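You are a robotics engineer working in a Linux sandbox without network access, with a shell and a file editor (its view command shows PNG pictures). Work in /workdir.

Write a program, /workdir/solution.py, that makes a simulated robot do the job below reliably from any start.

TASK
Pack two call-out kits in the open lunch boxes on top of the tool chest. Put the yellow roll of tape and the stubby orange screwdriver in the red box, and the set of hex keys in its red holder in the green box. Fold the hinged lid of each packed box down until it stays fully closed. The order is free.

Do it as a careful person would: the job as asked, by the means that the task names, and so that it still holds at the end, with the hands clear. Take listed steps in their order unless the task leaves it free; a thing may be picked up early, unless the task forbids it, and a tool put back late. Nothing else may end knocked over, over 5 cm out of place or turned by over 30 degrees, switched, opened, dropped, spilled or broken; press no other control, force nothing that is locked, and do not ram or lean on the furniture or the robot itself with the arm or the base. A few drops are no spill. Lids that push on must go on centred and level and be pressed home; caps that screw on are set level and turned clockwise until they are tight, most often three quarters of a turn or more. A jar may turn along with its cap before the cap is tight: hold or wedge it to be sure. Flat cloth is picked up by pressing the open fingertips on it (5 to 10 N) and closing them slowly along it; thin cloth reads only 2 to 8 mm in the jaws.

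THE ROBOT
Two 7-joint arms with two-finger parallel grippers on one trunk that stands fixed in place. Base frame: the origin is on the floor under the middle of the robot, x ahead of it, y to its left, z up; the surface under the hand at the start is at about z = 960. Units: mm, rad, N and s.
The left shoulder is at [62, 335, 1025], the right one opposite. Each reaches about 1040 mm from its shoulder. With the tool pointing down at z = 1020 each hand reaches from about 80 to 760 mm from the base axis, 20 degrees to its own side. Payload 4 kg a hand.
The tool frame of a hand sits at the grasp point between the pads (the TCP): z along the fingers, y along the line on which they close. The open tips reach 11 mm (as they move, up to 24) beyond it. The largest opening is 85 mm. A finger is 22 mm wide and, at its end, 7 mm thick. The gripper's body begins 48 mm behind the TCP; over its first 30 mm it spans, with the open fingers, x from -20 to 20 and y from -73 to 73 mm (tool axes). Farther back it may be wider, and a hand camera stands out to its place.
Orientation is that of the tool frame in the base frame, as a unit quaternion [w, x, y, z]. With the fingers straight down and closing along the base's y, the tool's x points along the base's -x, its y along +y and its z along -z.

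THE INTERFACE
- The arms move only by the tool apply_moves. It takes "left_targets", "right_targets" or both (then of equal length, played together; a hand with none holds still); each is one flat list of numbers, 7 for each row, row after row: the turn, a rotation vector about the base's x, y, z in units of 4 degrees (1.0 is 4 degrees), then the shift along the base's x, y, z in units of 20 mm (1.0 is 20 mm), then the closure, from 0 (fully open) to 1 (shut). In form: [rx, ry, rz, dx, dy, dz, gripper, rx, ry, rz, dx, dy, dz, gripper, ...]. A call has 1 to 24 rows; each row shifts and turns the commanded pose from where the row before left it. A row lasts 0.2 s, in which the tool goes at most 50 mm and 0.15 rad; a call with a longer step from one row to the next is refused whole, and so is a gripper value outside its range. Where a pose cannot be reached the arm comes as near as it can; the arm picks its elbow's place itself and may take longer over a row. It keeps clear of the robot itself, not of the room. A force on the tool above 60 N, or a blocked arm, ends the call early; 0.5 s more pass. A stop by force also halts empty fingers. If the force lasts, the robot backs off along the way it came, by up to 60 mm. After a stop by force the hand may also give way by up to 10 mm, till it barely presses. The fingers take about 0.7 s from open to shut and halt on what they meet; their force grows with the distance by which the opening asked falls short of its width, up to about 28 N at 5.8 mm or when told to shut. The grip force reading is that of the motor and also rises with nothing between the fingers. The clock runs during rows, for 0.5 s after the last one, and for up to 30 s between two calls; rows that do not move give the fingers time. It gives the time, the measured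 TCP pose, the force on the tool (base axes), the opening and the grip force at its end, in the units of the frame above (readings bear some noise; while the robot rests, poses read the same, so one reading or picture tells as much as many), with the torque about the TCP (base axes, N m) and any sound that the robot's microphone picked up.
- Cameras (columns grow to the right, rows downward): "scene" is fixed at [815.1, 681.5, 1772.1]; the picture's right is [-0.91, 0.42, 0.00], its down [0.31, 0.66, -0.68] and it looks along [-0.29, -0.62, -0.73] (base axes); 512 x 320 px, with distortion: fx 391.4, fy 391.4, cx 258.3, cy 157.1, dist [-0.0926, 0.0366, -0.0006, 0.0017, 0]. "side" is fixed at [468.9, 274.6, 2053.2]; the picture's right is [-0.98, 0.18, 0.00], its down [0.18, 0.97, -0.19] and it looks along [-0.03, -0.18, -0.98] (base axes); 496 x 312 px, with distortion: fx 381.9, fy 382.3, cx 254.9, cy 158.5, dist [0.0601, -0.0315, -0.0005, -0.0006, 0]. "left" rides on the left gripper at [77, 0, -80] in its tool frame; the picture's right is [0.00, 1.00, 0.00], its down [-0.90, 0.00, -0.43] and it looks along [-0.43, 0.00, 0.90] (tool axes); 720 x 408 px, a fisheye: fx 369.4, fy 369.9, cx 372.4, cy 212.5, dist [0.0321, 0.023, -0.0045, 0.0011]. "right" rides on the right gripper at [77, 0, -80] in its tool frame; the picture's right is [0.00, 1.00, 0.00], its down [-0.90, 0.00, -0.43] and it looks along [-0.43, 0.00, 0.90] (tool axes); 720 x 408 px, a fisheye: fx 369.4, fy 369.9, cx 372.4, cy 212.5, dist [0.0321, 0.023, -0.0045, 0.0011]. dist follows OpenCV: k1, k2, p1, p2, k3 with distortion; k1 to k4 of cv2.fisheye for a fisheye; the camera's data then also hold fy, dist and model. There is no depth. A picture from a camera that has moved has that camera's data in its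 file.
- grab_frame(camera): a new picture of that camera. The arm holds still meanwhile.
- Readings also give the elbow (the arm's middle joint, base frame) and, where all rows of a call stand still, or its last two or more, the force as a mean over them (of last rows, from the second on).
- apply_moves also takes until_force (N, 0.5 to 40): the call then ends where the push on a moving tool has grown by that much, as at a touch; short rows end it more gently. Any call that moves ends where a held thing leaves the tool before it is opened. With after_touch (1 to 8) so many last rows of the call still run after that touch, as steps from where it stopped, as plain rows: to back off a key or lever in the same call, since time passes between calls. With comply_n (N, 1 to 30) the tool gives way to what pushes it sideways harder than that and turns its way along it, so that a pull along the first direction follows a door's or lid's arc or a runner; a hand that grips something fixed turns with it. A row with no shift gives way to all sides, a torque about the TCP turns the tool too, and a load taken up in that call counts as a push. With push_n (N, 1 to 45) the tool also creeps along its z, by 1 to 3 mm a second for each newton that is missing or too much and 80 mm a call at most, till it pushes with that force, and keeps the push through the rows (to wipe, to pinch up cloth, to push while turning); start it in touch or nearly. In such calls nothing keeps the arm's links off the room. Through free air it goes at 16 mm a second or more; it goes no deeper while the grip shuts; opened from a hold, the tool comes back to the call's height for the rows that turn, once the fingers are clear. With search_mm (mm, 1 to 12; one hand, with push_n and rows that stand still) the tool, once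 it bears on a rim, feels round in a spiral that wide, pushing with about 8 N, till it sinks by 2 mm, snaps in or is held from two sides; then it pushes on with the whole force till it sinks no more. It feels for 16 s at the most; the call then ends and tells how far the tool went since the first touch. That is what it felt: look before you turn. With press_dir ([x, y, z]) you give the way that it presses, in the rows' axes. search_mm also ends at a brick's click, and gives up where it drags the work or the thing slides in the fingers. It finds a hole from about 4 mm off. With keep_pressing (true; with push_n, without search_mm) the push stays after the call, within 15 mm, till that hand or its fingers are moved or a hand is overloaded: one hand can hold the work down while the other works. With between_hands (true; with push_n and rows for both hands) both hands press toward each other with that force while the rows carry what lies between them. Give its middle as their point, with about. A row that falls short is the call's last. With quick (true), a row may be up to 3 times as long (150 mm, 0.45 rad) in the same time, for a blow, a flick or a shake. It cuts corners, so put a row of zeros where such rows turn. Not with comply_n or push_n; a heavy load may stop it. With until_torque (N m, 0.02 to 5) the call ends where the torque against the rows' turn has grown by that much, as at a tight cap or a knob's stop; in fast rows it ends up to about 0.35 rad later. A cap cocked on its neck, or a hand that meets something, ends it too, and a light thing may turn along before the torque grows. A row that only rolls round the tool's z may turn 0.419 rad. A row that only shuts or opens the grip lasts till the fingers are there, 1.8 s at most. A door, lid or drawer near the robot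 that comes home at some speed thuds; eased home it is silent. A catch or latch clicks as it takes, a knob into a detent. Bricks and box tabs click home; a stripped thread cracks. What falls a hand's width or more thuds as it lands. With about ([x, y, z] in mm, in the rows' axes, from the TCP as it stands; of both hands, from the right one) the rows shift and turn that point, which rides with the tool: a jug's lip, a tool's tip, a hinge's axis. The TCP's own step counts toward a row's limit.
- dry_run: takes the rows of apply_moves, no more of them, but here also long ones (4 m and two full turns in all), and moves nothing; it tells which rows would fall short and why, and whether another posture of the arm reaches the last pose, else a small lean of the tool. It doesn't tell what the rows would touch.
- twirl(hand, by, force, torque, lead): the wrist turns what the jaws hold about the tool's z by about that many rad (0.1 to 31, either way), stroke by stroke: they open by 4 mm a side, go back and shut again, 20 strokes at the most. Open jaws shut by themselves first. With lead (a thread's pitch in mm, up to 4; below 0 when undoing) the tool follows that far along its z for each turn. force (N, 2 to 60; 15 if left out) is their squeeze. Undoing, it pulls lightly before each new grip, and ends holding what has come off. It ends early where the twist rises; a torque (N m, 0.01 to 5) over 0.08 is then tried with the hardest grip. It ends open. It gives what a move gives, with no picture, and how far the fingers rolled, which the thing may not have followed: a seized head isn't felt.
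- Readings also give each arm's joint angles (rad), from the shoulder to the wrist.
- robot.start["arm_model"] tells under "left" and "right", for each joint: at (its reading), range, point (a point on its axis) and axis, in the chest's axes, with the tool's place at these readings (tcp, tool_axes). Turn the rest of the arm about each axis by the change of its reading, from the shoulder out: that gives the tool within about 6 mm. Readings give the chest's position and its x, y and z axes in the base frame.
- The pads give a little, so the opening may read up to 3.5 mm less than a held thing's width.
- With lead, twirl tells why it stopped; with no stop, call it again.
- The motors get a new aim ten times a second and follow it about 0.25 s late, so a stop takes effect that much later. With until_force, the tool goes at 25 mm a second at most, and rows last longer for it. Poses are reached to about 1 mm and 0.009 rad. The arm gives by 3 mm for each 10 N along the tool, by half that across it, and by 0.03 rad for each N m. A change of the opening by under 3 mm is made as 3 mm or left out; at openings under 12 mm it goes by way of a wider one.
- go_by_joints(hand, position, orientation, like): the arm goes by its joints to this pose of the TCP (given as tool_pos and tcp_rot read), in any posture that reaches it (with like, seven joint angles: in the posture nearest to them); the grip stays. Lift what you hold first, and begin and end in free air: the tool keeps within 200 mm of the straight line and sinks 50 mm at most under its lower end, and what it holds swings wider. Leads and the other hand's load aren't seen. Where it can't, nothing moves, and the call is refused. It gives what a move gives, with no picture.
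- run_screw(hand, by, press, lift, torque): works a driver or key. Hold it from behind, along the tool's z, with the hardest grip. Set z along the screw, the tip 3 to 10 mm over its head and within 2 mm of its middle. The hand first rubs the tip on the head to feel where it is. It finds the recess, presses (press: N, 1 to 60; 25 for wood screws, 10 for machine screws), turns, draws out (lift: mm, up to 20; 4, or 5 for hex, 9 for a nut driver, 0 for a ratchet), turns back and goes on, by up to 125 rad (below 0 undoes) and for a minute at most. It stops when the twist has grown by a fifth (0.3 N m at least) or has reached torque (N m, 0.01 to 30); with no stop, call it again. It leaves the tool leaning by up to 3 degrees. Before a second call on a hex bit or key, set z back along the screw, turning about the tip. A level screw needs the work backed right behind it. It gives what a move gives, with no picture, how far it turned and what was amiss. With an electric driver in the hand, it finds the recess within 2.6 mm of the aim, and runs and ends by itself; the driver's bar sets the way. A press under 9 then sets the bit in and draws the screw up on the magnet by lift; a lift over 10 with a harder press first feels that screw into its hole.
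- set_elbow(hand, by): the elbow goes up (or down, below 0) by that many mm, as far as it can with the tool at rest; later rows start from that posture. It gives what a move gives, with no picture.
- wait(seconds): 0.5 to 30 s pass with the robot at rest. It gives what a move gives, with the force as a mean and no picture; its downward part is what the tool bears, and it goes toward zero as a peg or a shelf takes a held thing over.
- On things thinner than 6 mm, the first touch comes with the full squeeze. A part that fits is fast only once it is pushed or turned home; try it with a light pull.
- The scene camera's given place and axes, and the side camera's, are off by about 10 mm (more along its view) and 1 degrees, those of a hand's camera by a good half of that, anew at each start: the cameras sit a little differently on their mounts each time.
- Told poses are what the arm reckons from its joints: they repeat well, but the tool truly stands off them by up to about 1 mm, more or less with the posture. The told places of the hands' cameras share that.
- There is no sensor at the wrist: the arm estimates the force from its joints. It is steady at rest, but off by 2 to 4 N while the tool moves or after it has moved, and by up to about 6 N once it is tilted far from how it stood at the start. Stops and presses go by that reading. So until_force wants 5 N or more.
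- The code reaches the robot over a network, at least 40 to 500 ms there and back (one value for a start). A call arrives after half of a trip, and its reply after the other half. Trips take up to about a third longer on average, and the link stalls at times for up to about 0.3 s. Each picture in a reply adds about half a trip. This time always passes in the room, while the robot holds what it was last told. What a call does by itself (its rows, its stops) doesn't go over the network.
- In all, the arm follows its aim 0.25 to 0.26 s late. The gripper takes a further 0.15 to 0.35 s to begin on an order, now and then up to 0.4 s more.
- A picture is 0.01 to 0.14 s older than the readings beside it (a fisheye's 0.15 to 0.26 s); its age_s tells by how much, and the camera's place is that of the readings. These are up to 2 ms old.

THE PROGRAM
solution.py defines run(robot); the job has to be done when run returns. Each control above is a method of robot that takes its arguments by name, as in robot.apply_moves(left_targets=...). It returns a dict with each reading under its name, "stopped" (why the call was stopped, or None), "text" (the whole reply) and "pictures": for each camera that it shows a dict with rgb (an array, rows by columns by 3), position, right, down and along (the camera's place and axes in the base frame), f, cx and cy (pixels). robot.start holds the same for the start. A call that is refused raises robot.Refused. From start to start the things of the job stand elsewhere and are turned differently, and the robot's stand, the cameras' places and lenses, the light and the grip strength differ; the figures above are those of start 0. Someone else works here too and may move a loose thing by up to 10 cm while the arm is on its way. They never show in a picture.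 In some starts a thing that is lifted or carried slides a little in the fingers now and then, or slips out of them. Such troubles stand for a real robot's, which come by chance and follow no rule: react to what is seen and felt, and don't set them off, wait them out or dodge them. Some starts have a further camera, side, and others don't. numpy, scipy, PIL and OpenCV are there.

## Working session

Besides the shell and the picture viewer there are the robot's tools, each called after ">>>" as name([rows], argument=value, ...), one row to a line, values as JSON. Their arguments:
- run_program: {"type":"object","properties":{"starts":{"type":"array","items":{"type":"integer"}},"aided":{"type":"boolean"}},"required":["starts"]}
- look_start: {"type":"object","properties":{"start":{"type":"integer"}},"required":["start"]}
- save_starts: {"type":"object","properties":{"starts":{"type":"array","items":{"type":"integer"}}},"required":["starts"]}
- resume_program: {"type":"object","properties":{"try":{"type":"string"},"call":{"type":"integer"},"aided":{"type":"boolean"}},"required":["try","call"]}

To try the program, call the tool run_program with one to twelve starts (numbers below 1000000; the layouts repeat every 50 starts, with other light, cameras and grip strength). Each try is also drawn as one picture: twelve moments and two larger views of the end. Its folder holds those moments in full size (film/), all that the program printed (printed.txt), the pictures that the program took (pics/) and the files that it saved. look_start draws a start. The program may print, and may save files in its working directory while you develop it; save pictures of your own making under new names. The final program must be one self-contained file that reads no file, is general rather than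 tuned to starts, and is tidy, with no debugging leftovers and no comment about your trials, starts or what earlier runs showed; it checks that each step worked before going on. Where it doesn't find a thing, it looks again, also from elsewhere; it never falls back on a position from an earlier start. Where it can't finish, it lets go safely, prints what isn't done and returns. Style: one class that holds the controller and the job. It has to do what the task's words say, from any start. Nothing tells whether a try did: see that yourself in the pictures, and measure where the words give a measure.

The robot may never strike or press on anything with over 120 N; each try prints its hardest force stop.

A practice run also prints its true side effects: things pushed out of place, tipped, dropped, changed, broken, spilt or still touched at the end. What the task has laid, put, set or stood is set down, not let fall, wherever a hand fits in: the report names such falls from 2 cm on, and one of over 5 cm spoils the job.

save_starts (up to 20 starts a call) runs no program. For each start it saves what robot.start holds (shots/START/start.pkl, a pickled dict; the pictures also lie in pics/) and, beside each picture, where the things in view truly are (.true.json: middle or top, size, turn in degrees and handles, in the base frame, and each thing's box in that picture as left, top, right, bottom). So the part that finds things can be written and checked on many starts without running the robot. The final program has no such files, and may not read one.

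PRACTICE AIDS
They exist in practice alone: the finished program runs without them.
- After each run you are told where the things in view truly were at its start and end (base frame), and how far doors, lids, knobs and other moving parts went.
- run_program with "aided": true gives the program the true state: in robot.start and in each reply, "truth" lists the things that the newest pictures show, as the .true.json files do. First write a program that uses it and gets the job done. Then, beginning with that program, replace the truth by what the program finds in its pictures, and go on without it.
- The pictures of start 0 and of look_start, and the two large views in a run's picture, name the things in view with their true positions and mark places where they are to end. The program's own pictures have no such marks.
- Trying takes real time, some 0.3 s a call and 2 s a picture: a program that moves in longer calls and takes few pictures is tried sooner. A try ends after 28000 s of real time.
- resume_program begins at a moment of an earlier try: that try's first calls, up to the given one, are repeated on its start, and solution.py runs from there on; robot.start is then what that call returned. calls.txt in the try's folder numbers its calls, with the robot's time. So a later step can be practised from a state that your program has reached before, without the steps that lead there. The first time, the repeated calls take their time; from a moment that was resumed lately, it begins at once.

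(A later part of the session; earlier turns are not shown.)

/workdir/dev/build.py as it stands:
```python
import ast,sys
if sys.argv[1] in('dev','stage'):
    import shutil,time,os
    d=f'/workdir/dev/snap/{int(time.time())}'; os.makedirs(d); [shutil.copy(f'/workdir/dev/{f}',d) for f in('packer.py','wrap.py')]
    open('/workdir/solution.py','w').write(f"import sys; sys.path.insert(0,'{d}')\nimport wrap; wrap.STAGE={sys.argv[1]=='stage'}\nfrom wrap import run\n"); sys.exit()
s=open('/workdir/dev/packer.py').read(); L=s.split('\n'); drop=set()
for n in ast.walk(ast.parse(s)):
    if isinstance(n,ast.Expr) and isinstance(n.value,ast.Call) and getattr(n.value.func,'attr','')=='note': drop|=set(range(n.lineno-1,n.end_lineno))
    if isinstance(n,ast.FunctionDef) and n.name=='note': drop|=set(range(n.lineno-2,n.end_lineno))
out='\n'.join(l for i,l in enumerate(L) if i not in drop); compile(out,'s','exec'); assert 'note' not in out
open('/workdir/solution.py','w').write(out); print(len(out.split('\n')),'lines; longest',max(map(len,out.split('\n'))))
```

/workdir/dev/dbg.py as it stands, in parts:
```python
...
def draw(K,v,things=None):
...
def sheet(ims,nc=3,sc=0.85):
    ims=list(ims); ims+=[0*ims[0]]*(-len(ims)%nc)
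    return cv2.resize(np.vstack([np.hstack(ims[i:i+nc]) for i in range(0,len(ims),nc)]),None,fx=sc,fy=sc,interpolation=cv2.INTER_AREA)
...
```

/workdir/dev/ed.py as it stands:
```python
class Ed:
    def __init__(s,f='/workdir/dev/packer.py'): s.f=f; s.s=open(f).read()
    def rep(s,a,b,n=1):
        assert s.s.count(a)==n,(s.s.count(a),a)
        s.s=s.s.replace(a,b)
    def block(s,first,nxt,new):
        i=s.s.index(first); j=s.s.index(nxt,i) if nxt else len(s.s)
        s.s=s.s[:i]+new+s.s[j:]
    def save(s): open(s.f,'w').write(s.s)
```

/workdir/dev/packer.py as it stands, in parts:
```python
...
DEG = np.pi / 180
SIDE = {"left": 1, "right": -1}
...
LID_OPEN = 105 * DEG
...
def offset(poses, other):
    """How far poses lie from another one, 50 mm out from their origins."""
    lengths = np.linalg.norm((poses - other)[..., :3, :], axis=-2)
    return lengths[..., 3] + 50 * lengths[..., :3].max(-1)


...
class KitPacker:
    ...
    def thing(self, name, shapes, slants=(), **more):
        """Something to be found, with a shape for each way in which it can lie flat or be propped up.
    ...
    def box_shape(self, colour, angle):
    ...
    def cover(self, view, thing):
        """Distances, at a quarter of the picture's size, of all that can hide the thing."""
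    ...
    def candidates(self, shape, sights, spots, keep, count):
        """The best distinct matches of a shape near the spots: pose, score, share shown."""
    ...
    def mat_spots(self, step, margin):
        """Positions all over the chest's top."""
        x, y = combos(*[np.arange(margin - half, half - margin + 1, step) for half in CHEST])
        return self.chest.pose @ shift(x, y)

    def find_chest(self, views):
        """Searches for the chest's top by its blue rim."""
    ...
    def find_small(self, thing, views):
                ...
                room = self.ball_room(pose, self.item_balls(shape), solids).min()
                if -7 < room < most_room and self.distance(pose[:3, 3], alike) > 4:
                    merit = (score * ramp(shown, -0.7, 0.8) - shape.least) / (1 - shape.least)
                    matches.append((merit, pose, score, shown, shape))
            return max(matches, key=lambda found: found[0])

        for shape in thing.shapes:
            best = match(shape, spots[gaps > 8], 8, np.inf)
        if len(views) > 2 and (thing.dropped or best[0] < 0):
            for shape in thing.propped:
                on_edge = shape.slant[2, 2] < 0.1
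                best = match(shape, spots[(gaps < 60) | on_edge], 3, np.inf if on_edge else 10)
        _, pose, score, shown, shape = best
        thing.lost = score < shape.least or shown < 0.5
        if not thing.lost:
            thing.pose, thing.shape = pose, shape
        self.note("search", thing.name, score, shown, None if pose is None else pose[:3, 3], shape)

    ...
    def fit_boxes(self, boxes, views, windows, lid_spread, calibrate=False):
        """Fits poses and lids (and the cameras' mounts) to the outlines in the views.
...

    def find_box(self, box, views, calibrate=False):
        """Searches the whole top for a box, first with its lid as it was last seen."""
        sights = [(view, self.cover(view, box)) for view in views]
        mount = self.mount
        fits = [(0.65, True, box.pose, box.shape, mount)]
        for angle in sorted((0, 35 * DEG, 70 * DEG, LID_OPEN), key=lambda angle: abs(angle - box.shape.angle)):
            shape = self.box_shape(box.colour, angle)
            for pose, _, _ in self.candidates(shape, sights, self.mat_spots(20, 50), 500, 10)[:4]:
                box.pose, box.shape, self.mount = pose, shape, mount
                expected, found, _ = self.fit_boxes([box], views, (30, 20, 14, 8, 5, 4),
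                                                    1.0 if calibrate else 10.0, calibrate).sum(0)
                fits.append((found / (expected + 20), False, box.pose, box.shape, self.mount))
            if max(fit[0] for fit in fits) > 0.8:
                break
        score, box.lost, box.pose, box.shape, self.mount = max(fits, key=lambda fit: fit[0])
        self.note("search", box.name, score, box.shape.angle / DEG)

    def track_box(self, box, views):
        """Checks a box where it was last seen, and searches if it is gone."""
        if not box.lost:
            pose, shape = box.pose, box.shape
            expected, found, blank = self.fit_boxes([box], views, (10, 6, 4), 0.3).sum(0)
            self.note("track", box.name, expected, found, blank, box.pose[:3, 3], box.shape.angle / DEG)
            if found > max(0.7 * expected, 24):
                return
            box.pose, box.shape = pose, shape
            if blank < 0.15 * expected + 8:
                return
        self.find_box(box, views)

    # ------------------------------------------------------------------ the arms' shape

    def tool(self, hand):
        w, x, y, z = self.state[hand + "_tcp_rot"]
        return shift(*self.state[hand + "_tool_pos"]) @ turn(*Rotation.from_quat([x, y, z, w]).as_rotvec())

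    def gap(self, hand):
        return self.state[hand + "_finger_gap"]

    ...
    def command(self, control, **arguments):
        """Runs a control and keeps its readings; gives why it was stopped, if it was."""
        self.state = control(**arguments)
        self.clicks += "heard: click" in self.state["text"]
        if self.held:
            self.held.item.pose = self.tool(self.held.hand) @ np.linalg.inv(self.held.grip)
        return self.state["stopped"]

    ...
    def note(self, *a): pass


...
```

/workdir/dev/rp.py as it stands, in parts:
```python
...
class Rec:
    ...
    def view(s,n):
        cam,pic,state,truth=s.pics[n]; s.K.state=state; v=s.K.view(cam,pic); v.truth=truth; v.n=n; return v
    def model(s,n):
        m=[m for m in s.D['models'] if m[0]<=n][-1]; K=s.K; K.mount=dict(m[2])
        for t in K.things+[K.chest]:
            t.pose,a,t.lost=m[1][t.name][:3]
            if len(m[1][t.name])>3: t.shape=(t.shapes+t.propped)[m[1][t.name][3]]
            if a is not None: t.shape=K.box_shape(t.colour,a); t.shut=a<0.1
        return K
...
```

```bash
cd /workdir/dev; python3 - <<'E'
from ed import Ed
e=Ed()
e.block('''    def track_box(self, box, views):''','''    # ------------------------------------------------------------------ the arms' shape''','''    def track_box(self, box, views):
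        """Checks a box where it was last seen, and searches if any view shows that it is gone.

        What a chance pair of views finds is only a guess, until a survey bears it out.
        """
        if not box.lost:
            pose, shape = box.pose, box.shape
            expected, found, blank = self.fit_boxes([box], views, (10, 6, 4), 0.3).T
            self.note("track", box.name, expected, found, blank, box.pose[:3, 3], box.shape.angle / DEG)
            gone = (blank > 0.15 * expected + 4).any()
            if gone or found.sum() < max(0.7 * expected.sum(), 24):
                box.pose, box.shape = pose, shape
            if not gone:
                return
        self.find_box(box, views)
        box.lost = box.lost or len(views) <= 2

''')
e.rep('''        thing.lost = score < shape.least or shown < 0.5
''','''        thing.lost = score < shape.least + (0 if surveyed else 0.1) or shown < 0.5
''')
e.rep('''        if len(views) > 2 and (thing.dropped or best[0] < 0):
''','''        surveyed = len(views) > 2
        if surveyed and (thing.dropped or best[0] < 0):
''')
e.save()
E
for n in tape screwdriver "hex key set"; do echo "$n: gripped $(cat ../runs/01[7-9]*/log.txt ../runs/02*/log.txt | grep -c "gripped $n") slipped $(cat ../runs/01[7-9]*/log.txt ../runs/02*/log.txt | grep -c "the $n slipped")"; done
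grep -h -B12 "slipped" ../runs/01[7-9]*/log.txt ../runs/02*/log.txt | grep -E "gripped|load at|SETB" | cut -c1-90 | head -80
```

```text
tape: gripped 66 slipped 2
screwdriver: gripped 74 slipped 9
hex key set: gripped 72 slipped 7
 57   121s  gripped screwdriver 35.10
 59   125s    load at [ 524.1 -111.9 1030.6] gap 0.00
 60   126s SETBACK RuntimeError('the screwdriver slipped out of the fingers')
 33    78s  gripped hex key set 36.00
 34    80s    load at [ 447.9 -111.2 1030.9] gap 25.60
 35    82s SETBACK RuntimeError('the hex key set slipped out of the fingers')
 47   103s  gripped tape 60.50
 49   107s    load at [ 641.   195.  1031.2] gap 8.50
 50   108s SETBACK RuntimeError('the tape slipped out of the fingers')
 83   167s  gripped hex key set 36.10
 84   169s    load at [ 485.5 -171.8 1000.4] gap 0.00
 85   170s SETBACK RuntimeError('the hex key set slipped out of the fingers')
 58   124s  gripped hex key set 36.00
 59   126s    load at [ 438.6 -180.6 1025. ] gap 13.90
 60   128s SETBACK RuntimeError('the hex key set slipped out of the fingers')
118   280s  gripped hex key set 38.00
120   285s    load at [ 443.6 -161.1 1031.4] gap 25.20
121   286s SETBACK RuntimeError('the hex key set slipped out of the fingers')
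 47    87s  gripped tape 60.70
 50    97s    load at [ 579.6  131.5 1031.5] gap 0.00
 51    98s SETBACK RuntimeError('the tape slipped out of the fingers')
157   266s  gripped hex key set 38.40
158   267s    load at [ 432.5 -228.5 1006.6] gap 5.30
159   268s SETBACK RuntimeError('the hex key set slipped out of the fingers')
 35    76s  gripped screwdriver 35.70
 36    77s    load at [473.4 -79.6 998.6] gap 18.00
 37    78s SETBACK RuntimeError('the screwdriver slipped out of the fingers')
 76   147s  gripped screwdriver 35.70
 77   148s    load at [ 469.8  -76.6 1002.2] gap 12.80
 78   150s SETBACK RuntimeError('the screwdriver slipped out of the fingers')
141   250s  gripped screwdriver 36.40
142   252s    load at [ 635.4  160.9 1012.5] gap 0.00
143   253s SETBACK RuntimeError('the screwdriver slipped out of the fingers')
234   440s  gripped hex key set 28.00
235   443s    load at [ 534.6 -167.4 1023.4] gap 0.00
236   444s SETBACK RuntimeError('the hex key set slipped out of the fingers')
102   194s  gripped screwdriver 35.60
103   196s    load at [ 529.2  112.  1029.3] gap 0.00
104   197s SETBACK RuntimeError('the screwdriver slipped out of the fingers')
144   267s  gripped screwdriver 31.60
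146   272s    load at [ 472.1  221.5 1035.1] gap 0.00
147   273s SETBACK RuntimeError('the screwdriver slipped out of the fingers')
268   510s  gripped screwdriver 36.50
270   514s    load at [ 570.7  199.8 1040.6] gap 0.00
271   515s SETBACK RuntimeError('the screwdriver slipped out of the fingers')
 55    95s  gripped screwdriver 36.00
 56    96s    load at [ 634.9   20.8 1014.4] gap 25.20
 57    97s SETBACK RuntimeError('the screwdriver slipped out of the fingers')
 35    93s  gripped hex key set 36.00
 36    96s    load at [ 447.7 -264.1 1030.1] gap 0.00
 37    97s SETBACK RuntimeError('the hex key set slipped out of the fingers')
124   296s  gripped screwdriver 36.50
126   301s    load at [ 478.6   84.2 1072.5] gap 0.80
127   303s SETBACK RuntimeError('the screwdriver slipped out of the fingers')
```

```bash
cd /workdir/dev; python3 - <<'E'
from ed import Ed
e=Ed()
e.rep('''            if stopped or offset(self.tool(hand), chain[-1]) > 8:
''','''            if stopped or offset(self.tool(hand), chain[-1]) > 8 or self.held_is_gone():
''')
e.rep('''    def check_load(self):
        """Notices when a held item is no longer between the fingers."""
        if self.held:
            self.command(self.robot.wait, seconds=0.6)
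            if self.gap(self.held.hand) < 15:
''','''    def held_is_gone(self):
        return self.held is not None and self.gap(self.held.hand) < 15

    def check_load(self):
        """Gives the fingers time to close, and notices when a held item is no longer between them."""
        if self.held:
            self.command(self.robot.wait, seconds=0.6)
            if self.held_is_gone():
''')
e.save()
E
cat > t3.py <<'E'
from rp import *
R=Rec('024_start307')
for prev,ks in ((190,(193,194)),(196,(199,200))):
    K=R.model(prev); views=[R.view(k) for k in ks]; b=K.boxes[1]; K.track_box(b,views); print(b.lost,b.pose[:3,3],b.shape.angle/DEG)
E
OMP_NUM_THREADS=1 python3 t3.py; ls *.py; python3 build.py dev
```

```text
      track green box [47  0] [47  0] [0 0] [ 614.2 -255.1  960. ] 105.49
False [ 614.2 -255.1  960. ] 105.48583968893581
      track green box [72 35] [67 20] [ 0 12] [ 617. -284.  960.] 112.29
      search green box 0.65 112.25
True [ 611.1 -286.   960. ] 112.2523842242596
build.py
bx.py
bxs.py
cal.py
colstat.py
crop.py
crops.py
d2.py
d3.py
d4.py
dbg.py
ed.py
fitbox.py
hx.py
items.py
lib.py
list.py
maps.py
mont.py
mounts.py
mp.py
ov.py
packer.py
packer_v0.py
packer_v1.py
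packer_v2.py
packer_v3.py
pics.py
prop.py
prop2.py
rp.py
summ.py
t1.py
t2.py
t3.py
t4.py
t5.py
t6.py
tmargin.py
tmc.py
top.py
tperc.py
tplan.py
wrap.py
ws.py
```

```bash
cd /workdir/dev; cat > sv.py <<'E'
from rp import *
import os,inspect,packer
from multiprocessing import Pool
def one(run):
    R=Rec(run); K=R.K; notes=[]; K.note=lambda *a:notes.append(a); st=R.D['start']
    K.state=st; first=[K.view(h,st['pictures'][h]) for h in SIDE]; ks=sorted(R.pics)[:6]; V=[R.view(k) for k in ks]
    views=first+V; K.find_chest(views); out=[]
    for box in K.boxes:
        log=[]; fb=K.fit_boxes
        def spy(boxes,*a,**k):
            c=fb(boxes,*a,**k); e,f,_=c.sum(0); log.append((f/(e+20),boxes[0].pose,boxes[0].shape.angle/DEG)); return c
        K.fit_boxes=spy; K.find_box(box,views,calibrate=True); K.fit_boxes=fb
        T=[t for v in V for t in v.truth or [] if t['name']=='lunch box']
        err=lambda P:min(np.linalg.norm(P[:2,3]-t['centre'][:2])+abs((np.degrees(np.arctan2(P[1,0],P[0,0]))-t['yaw']+180)%360-180) for t in T)
        out.append(f"{box.name[:3]} {max(l[0] for l in log):.2f} err {err(box.pose):.0f} lid {box.shape.angle/DEG:.0f} wrong {max([l[0] for l in log if err(l[1])>15]+[0]):.2f}")
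    return run+' '+' | '.join(out)
if __name__=='__main__':
    runs=[os.path.basename(d) for p in('017','018','019','020','024') for d in sorted(glob.glob(f'/workdir/runs/{p}*'))]
    with Pool(2) as p:
        for r in p.imap(one,runs): print(r,flush=True)
E
time OMP_NUM_THREADS=1 python3 sv.py
```

```text
017_start106 red 0.96 err 1 lid 104 wrong 0.41 | gre 0.91 err 2 lid 105 wrong 0.47
017_start108 red 0.91 err 1 lid 105 wrong 0.42 | gre 0.97 err 2 lid 105 wrong 0.45
017_start109 red 0.89 err 2 lid 105 wrong 0.49 | gre 0.95 err 1 lid 105 wrong 0.40
017_start110 red 0.93 err 3 lid 105 wrong 0.52 | gre 0.96 err 1 lid 105 wrong 0.50
017_start111 red 0.87 err 1 lid 105 wrong 0.47 | gre 0.95 err 2 lid 105 wrong 0.49
017_start112 red 0.94 err 2 lid 105 wrong 0.30 | gre 0.95 err 1 lid 105 wrong 0.21
018_start113 red 0.89 err 2 lid 104 wrong 0.49 | gre 0.96 err 2 lid 105 wrong 0.49
018_start114 red 0.91 err 1 lid 105 wrong 0.51 | gre 0.96 err 2 lid 105 wrong 0.46
018_start115 red 0.94 err 1 lid 105 wrong 0.37 | gre 0.96 err 0 lid 105 wrong 0.48
018_start116 red 0.96 err 2 lid 105 wrong 0.41 | gre 0.97 err 1 lid 105 wrong 0.49
018_start117 red 0.91 err 1 lid 105 wrong 0.48 | gre 0.96 err 1 lid 105 wrong 0.32
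018_start118 red 0.91 err 2 lid 104 wrong 0.52 | gre 0.94 err 1 lid 105 wrong 0.39
019_start119 red 0.91 err 2 lid 105 wrong 0.29 | gre 0.96 err 1 lid 105 wrong 0.27
019_start120 red 0.92 err 2 lid 105 wrong 0.50 | gre 0.96 err 1 lid 105 wrong 0.45
019_start122 red 0.94 err 1 lid 105 wrong 0.44 | gre 0.97 err 1 lid 104 wrong 0.24
019_start123 red 0.95 err 1 lid 105 wrong 0.26 | gre 0.96 err 2 lid 105 wrong 0.36
019_start124 red 0.93 err 1 lid 105 wrong 0.39 | gre 0.96 err 1 lid 105 wrong 0.41
019_start125 red 0.92 err 2 lid 105 wrong 0.51 | gre 0.96 err 1 lid 105 wrong 0.33
020_start126 red 0.85 err 2 lid 105 wrong 0.42 | gre 0.97 err 1 lid 105 wrong 0.50
020_start127 red 0.91 err 2 lid 105 wrong 0.39 | gre 0.94 err 1 lid 105 wrong 0.48
020_start128 red 0.92 err 2 lid 105 wrong 0.34 | gre 0.96 err 0 lid 104 wrong 0.47
020_start129 red 0.91 err 1 lid 105 wrong 0.26 | gre 0.97 err 1 lid 105 wrong 0.54
020_start130 red 0.90 err 4 lid 105 wrong 0.45 | gre 0.97 err 3 lid 105 wrong 0.38
020_start131 red 0.88 err 1 lid 105 wrong 0.45 | gre 0.97 err 2 lid 105 wrong 0.42
020_start132 red 0.92 err 2 lid 105 wrong 0.41 | gre 0.95 err 1 lid 105 wrong 0.47
020_start133 red 0.92 err 1 lid 105 wrong 0.25 | gre 0.97 err 1 lid 104 wrong 0.49
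020_start134 red 0.93 err 1 lid 105 wrong 0.24 | gre 0.96 err 1 lid 105 wrong 0.49
024_start300 red 0.91 err 1 lid 105 wrong 0.41 | gre 0.97 err 1 lid 104 wrong 0.46
024_start301 red 0.95 err 1 lid 105 wrong 0.27 | gre 0.95 err 1 lid 105 wrong 0.20
024_start302 red 0.91 err 1 lid 105 wrong 0.44 | gre 0.96 err 1 lid 105 wrong 0.47
024_start303 red 0.92 err 2 lid 105 wrong 0.38 | gre 0.96 err 2 lid 105 wrong 0.41
024_start304 red 0.93 err 2 lid 105 wrong 0.59 | gre 0.96 err 0 lid 105 wrong 0.26
024_start305 red 0.95 err 1 lid 105 wrong 0.40 | gre 0.97 err 1 lid 105 wrong 0.14
024_start307 red 0.96 err 1 lid 105 wrong 0.29 | gre 0.92 err 1 lid 105 wrong 0.34
024_start321 red 0.88 err 1 lid 105 wrong 0.47 | gre 0.97 err 2 lid 104 wrong 0.50
024_start325 red 0.93 err 2 lid 105 wrong 0.50 | gre 0.95 err 0 lid 105 wrong 0.21
024_start328 red 0.93 err 1 lid 105 wrong 0.43 | gre 0.95 err 5 lid 88 wrong 0.46
024_start331 red 0.88 err 1 lid 105 wrong 0.51 | gre 0.97 err 1 lid 105 wrong 0.41
024_start334 red 0.95 err 2 lid 105 wrong 0.00 | gre 0.95 err 0 lid 105 wrong 0.49
real	1m24.142s
user	2m41.929s
sys	0m0.878s
```

```bash
cd /workdir/dev; head -40 ../runs/024_start328/log.txt | grep -E "search|track|err" | cut -c1-170; cat > t3.py <<'E'
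from rp import *
R=Rec('024_start328'); K=R.K; st=R.D['start']
K.state=st; first=[K.view(h,st['pictures'][h]) for h in SIDE]; ks=sorted(R.pics)[:6]; V=[R.view(k) for k in ks]
views=first+V; K.find_chest(views)
for box in K.boxes:
    fb=K.fit_boxes
    def spy(boxes,*a,**k):
        b=boxes[0]; p0=b.pose; a0=b.shape.angle/DEG
        c=fb(boxes,*a,**k); e,f,_=c.sum(0); print(b.name,p0[:2,3],round(np.degrees(np.arctan2(p0[1,0],p0[0,0]))),round(a0),'->',round(f/(e+20),2),e,b.pose[:2,3],round(np.degrees(np.arctan2(b.pose[1,0],b.pose[0,0]))),round(b.shape.angle/DEG)); return c
    K.fit_boxes=spy; K.find_box(box,views,calibrate=True); K.fit_boxes=fb
cv2.imwrite('/tmp/a.png',sheet([draw(K,v,[K.boxes[1]]) for v in views],3,0.6))
E
OMP_NUM_THREADS=1 python3 t3.py
```

```text
 21    43s    search red box 0.91 104.91
 21    43s    search green box 0.94 87.96
 21    43s    track red box 590 565 2 [757.3 191.8 960. ] 105.18
 21    43s    track green box 614 601 2 [ 629.8 -245.5  960. ] 102.99
 21    43s    search tape 0.90 1.00 [586.2 197.1 960. ] h19/0.58 slant 0
 21    43s    search screwdriver 0.89 1.00 [558.6 100.5 960. ] h33/0.58 slant 0
 21    43s    search hex key set 0.80 1.00 [506.5 -29.  960. ] h28/0.45 slant 0
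 21    43s    search socket 0.92 1.00 [811.5 -49.2 960. ] h0/0.53 slant 0
 21    43s    err red b[-0.7 -0.2 -0.2] green[ 0.8  0.5 -0. ] tape[0.2 1.1 0. ] screw[-1.4 -0.5 -1.7] hex k[-0.5 -1.  -0.2] socke[-0.5  0.8  0. ]
 26    64s    track red box 120 119 0 [756.5 192.6 960. ] 105.21
 26    64s    track green box 107 101 0 [ 627.7 -241.5  960. ] 103.08
 26    64s    track tape 0.91 1.00 [584.2 197.1 960. ] False
 26    64s    track screwdriver 0.82 1.00 [558.6 100.5 960. ] False
 26    64s    track hex key set 0.10 1.00 [486.2 -40.8 960. ] True
 26    64s    search hex key set 0.88 0.82 [ 542.1 -101.2  960. ] h28/0.45 slant 0
 26    64s    track socket 0.22 0.00 [811.5 -49.2 960. ] False
 26    64s    err red b[-1.5  0.6 -0.4] green[-1.3  4.5  1. ] tape[0.2 1.1 0. ] screw[-1.4 -0.5 -1.7] hex k[ 0.1 -1.2 -2.5] socke[-0.5  0.8  0. ]
 30    67s    track red box 118 117 0 [756.7 192.6 960. ] 105.21
 30    67s    track green box 104 97 0 [ 627.9 -241.8  960. ] 103.16
 30    67s    track tape 0.92 1.00 [584.2 196.6 960. ] False
red box [762.6 191.5] -165 105 -> 0.93 595 [757.3 192. ] -164 105
red box [795.4 225.9] 155 105 -> 0.41 552 [760.2 202.3] -179 104
red box [832.  165.8] 97 105 -> 0.39 540 [799.7 170.5] 103 105
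red box [807.6 182.1] 111 105 -> 0.43 524 [799.5 171.6] 104 105
      search red box 0.93 104.91
green box [ 698.1 -364.4] 7 105 -> 0.29 415 [ 687.3 -345.6] 5 104
green box [ 766.3 -252.5] 109 105 -> 0.16 567 [ 768.3 -264.6] 107 105
green box [ 636.5 -350.2] -18 105 -> 0.26 577 [ 622. -329.] -28 103
green box [ 647.6 -296. ] -28 105 -> 0.46 602 [ 644.3 -291.6] -25 106
green box [ 661.1 -295. ] -29 70 -> 0.41 497 [ 643.  -292.7] -25 73
green box [ 658.  -263.4] -116 70 -> 0.95 606 [ 633.4 -245.9] -116 88
green box [ 679.6 -256.7] 132 70 -> 0.41 588 [ 671.8 -237.6] 144 73
green box [ 656.6 -274. ] -103 70 -> 0.95 606 [ 633.4 -245.9] -116 88
      search green box 0.95 87.96
```

View /tmp/a.png

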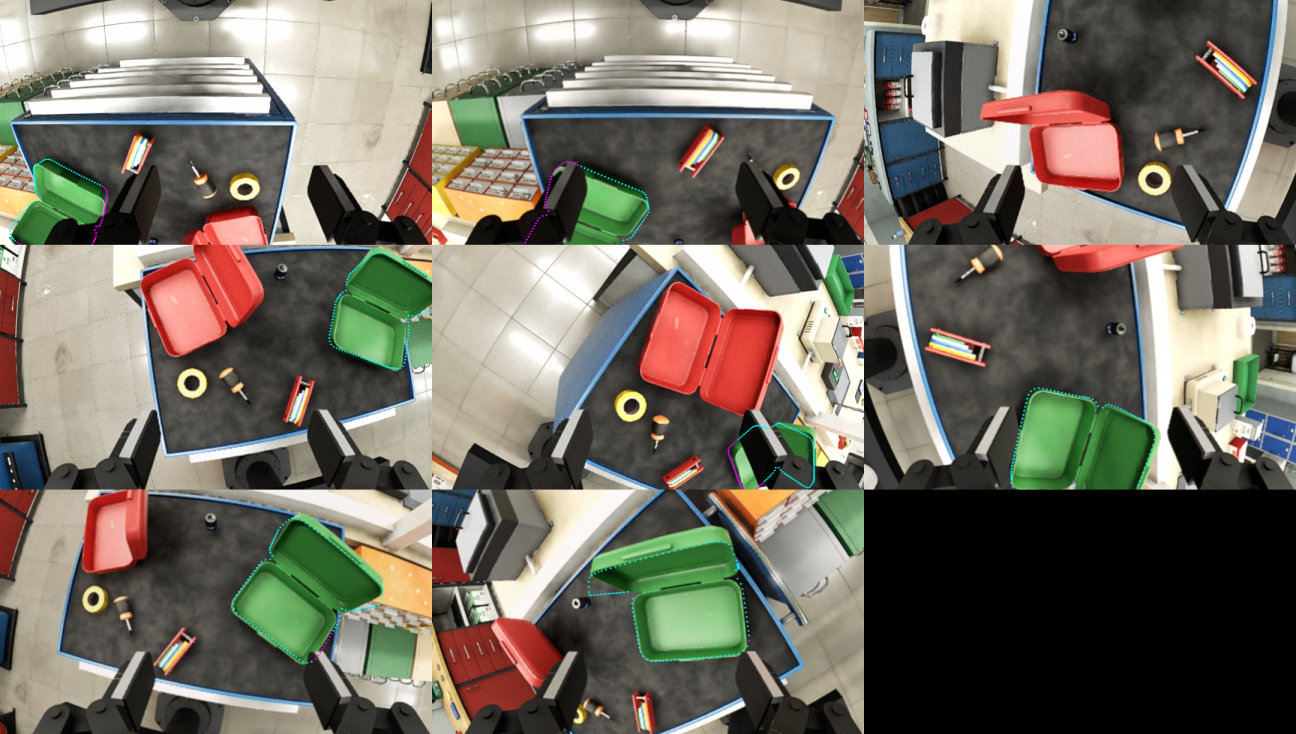

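```bash
cd /workdir/dev; cat > sv2.py <<'E'
from rp import *
import os
from multiprocessing import Pool
def one(run):
    R=Rec(run); K=R.K; K.note=lambda *a:0; st=R.D['start']
    K.state=st; first=[K.view(h,st['pictures'][h]) for h in SIDE]; ks=sorted(R.pics)[:6]; V=[R.view(k) for k in ks]
    views=first+V; K.find_chest(views); out=[]
    T=[t for v in V for t in v.truth or [] if t['name']=='lunch box']
    for box in K.boxes:
        sights=[(v,K.cover(v,box)) for v in views]
        C=K.candidates(box.shape,sights,K.mat_spots(20,50),500,10)
        ok=lambda P:any(np.linalg.norm(P[:2,3]-t['centre'][:2])<40 and abs((np.degrees(np.arctan2(P[1,0],P[0,0]))-t['yaw']+180)%360-180)<20 for t in T)
        r=[i for i,c in enumerate(C) if ok(c[0])]
        if not r or r[0]>0: out.append(f"{box.name[:3]} rank {r} of {len(C)} {np.round([c[1] for c in C],2).tolist()}")
        K.find_box(box,views,calibrate=True)
    return out and run+' '+' | '.join(out)
if __name__=='__main__':
    runs=[os.path.basename(d) for p in('017','018','019','020','024') for d in sorted(glob.glob(f'/workdir/runs/{p}*'))]
    with Pool(2) as p:
        for r in p.imap(one,runs):
            if r: print(r,flush=True)
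E
time OMP_NUM_THREADS=1 python3 sv2.py
```

```text
019_start125 red rank [2, 4] of 9 [0.9, 0.89, 0.86, 0.84, 0.83, 0.83, 0.82, 0.81, 0.8]
020_start126 red rank [4, 5] of 9 [0.9, 0.88, 0.88, 0.87, 0.87, 0.86, 0.85, 0.81, 0.8]
020_start131 red rank [2, 3] of 9 [0.89, 0.88, 0.88, 0.87, 0.86, 0.86, 0.85, 0.79, 0.77]
024_start304 red rank [1] of 7 [0.9, 0.89, 0.88, 0.86, 0.83, 0.79, 0.75]
real	2m8.662s
user	4m8.005s
sys	0m0.787s
```

```bash
cd /workdir/dev; python3 - <<'E'
from ed import Ed
e=Ed()
e.block('''    def find_box(self, box, views, calibrate=False):''','''    def track_box(self, box, views):''','''    def find_box(self, box, views, calibrate=False):
        """Searches the whole top for a box, first with its lid as it was last seen."""
        sights = [(view, self.cover(view, box)) for view in views]
        mount, last = self.mount, box.shape.angle
        fits = [(0.65, True, box.pose, box.shape, mount)]
        shapes = (self.box_shape(box.colour, angle) for angle in sorted(
            (0, 35 * DEG, 70 * DEG, LID_OPEN), key=lambda angle: abs(angle - last)))
        guesses = ((match[0], shape) for shape in shapes
                   for match in self.candidates(shape, sights, self.mat_spots(20, 50), 500, 14))
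        for box.pose, box.shape in guesses:
            self.mount = mount
            expected, found, _ = self.fit_boxes([box], views, (30, 20, 14, 8, 5, 4), 10.0, calibrate).sum(0)
            fits.append((found / (expected + 20), False, box.pose, box.shape, self.mount))
            self.mount = mount
            if fits[-1][0] > 0.8:
                break
        score, box.lost, box.pose, box.shape, self.mount = max(fits, key=lambda fit: fit[0])
        self.note("search", box.name, score, box.shape.angle / DEG)

''')
e.rep('''        for box.pose, box.shape in guesses:
            self.mount = mount
            expected''','''        for pose, shape in guesses:
            box.pose, box.shape = pose, shape
            expected''')
e.save()
E
cat > sv.py <<'E'
from rp import *
import os,inspect,packer
from multiprocessing import Pool
def one(a):
    run,seed=a
    R=Rec(run); K=R.K; notes=[]; K.note=lambda *a:notes.append(a); st=R.D['start']; K.rng=np.random.default_rng(seed)
    K.state=st; first=[K.view(h,st['pictures'][h]) for h in SIDE]; ks=sorted(R.pics)[:6]; V=[R.view(k) for k in ks]
    views=first+V; K.find_chest(views); out=[]; bad=False
    for box in K.boxes:
        log=[]; fb=K.fit_boxes
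        def spy(boxes,*a,**k):
            c=fb(boxes,*a,**k); e,f,_=c.sum(0); log.append((f/(e+20),boxes[0].pose,boxes[0].shape.angle/DEG)); return c
        K.fit_boxes=spy; K.find_box(box,views,calibrate=True); K.fit_boxes=fb
        T=[t for v in V for t in v.truth or [] if t['name']=='lunch box']
        err=lambda P:min(np.linalg.norm(P[:2,3]-t['centre'][:2])+abs((np.degrees(np.arctan2(P[1,0],P[0,0]))-t['yaw']+180)%360-180) for t in T)
        wrong=max([l[0] for l in log if err(l[1])>15]+[0]); best=max(l[0] for l in log)
        bad|=len(log)>3 or best<0.86 or err(box.pose)>4 or abs(box.shape.angle/DEG-105)>2 or wrong>0.55
        out.append(f"{box.name[:3]} n{len(log)} {best:.2f} err {err(box.pose):.0f} lid {box.shape.angle/DEG:.0f} wrong {wrong:.2f}")
    return bad and f'{run} {seed} '+' | '.join(out)
if __name__=='__main__':
    runs=[(os.path.basename(d),s) for p in('017','018','019','020','023','024') for d in sorted(glob.glob(f'/workdir/runs/{p}*')) for s in range(4)]
    with Pool(2) as p:
        for r in p.imap(one,runs):
            if r: print(r,flush=True)
E
time OMP_NUM_THREADS=1 python3 sv.py
```

```text
020_start126 0 red n7 0.85 err 2 lid 105 wrong 0.41 | gre n1 0.97 err 1 lid 105 wrong 0.00
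020_start126 1 red n2 0.85 err 2 lid 105 wrong 0.25 | gre n1 0.97 err 1 lid 105 wrong 0.00
020_start126 2 red n3 0.85 err 2 lid 105 wrong 0.29 | gre n1 0.97 err 1 lid 105 wrong 0.00
020_start126 3 red n3 0.85 err 2 lid 105 wrong 0.33 | gre n1 0.97 err 1 lid 105 wrong 0.00
024_start304 0 red n5 0.93 err 2 lid 105 wrong 0.60 | gre n1 0.96 err 0 lid 105 wrong 0.00
024_start304 1 red n5 0.93 err 2 lid 105 wrong 0.59 | gre n1 0.96 err 0 lid 105 wrong 0.00
024_start304 2 red n2 0.93 err 2 lid 105 wrong 0.60 | gre n1 0.96 err 0 lid 105 wrong 0.00
024_start304 3 red n3 0.93 err 2 lid 105 wrong 0.59 | gre n1 0.96 err 0 lid 105 wrong 0.00
real	6m5.858s
user	11m57.013s
sys	0m2.553s
```

```bash
cd /workdir/dev; cp packer.py packer_v4.py; python3 build.py dev
```

```text
(no output)
```

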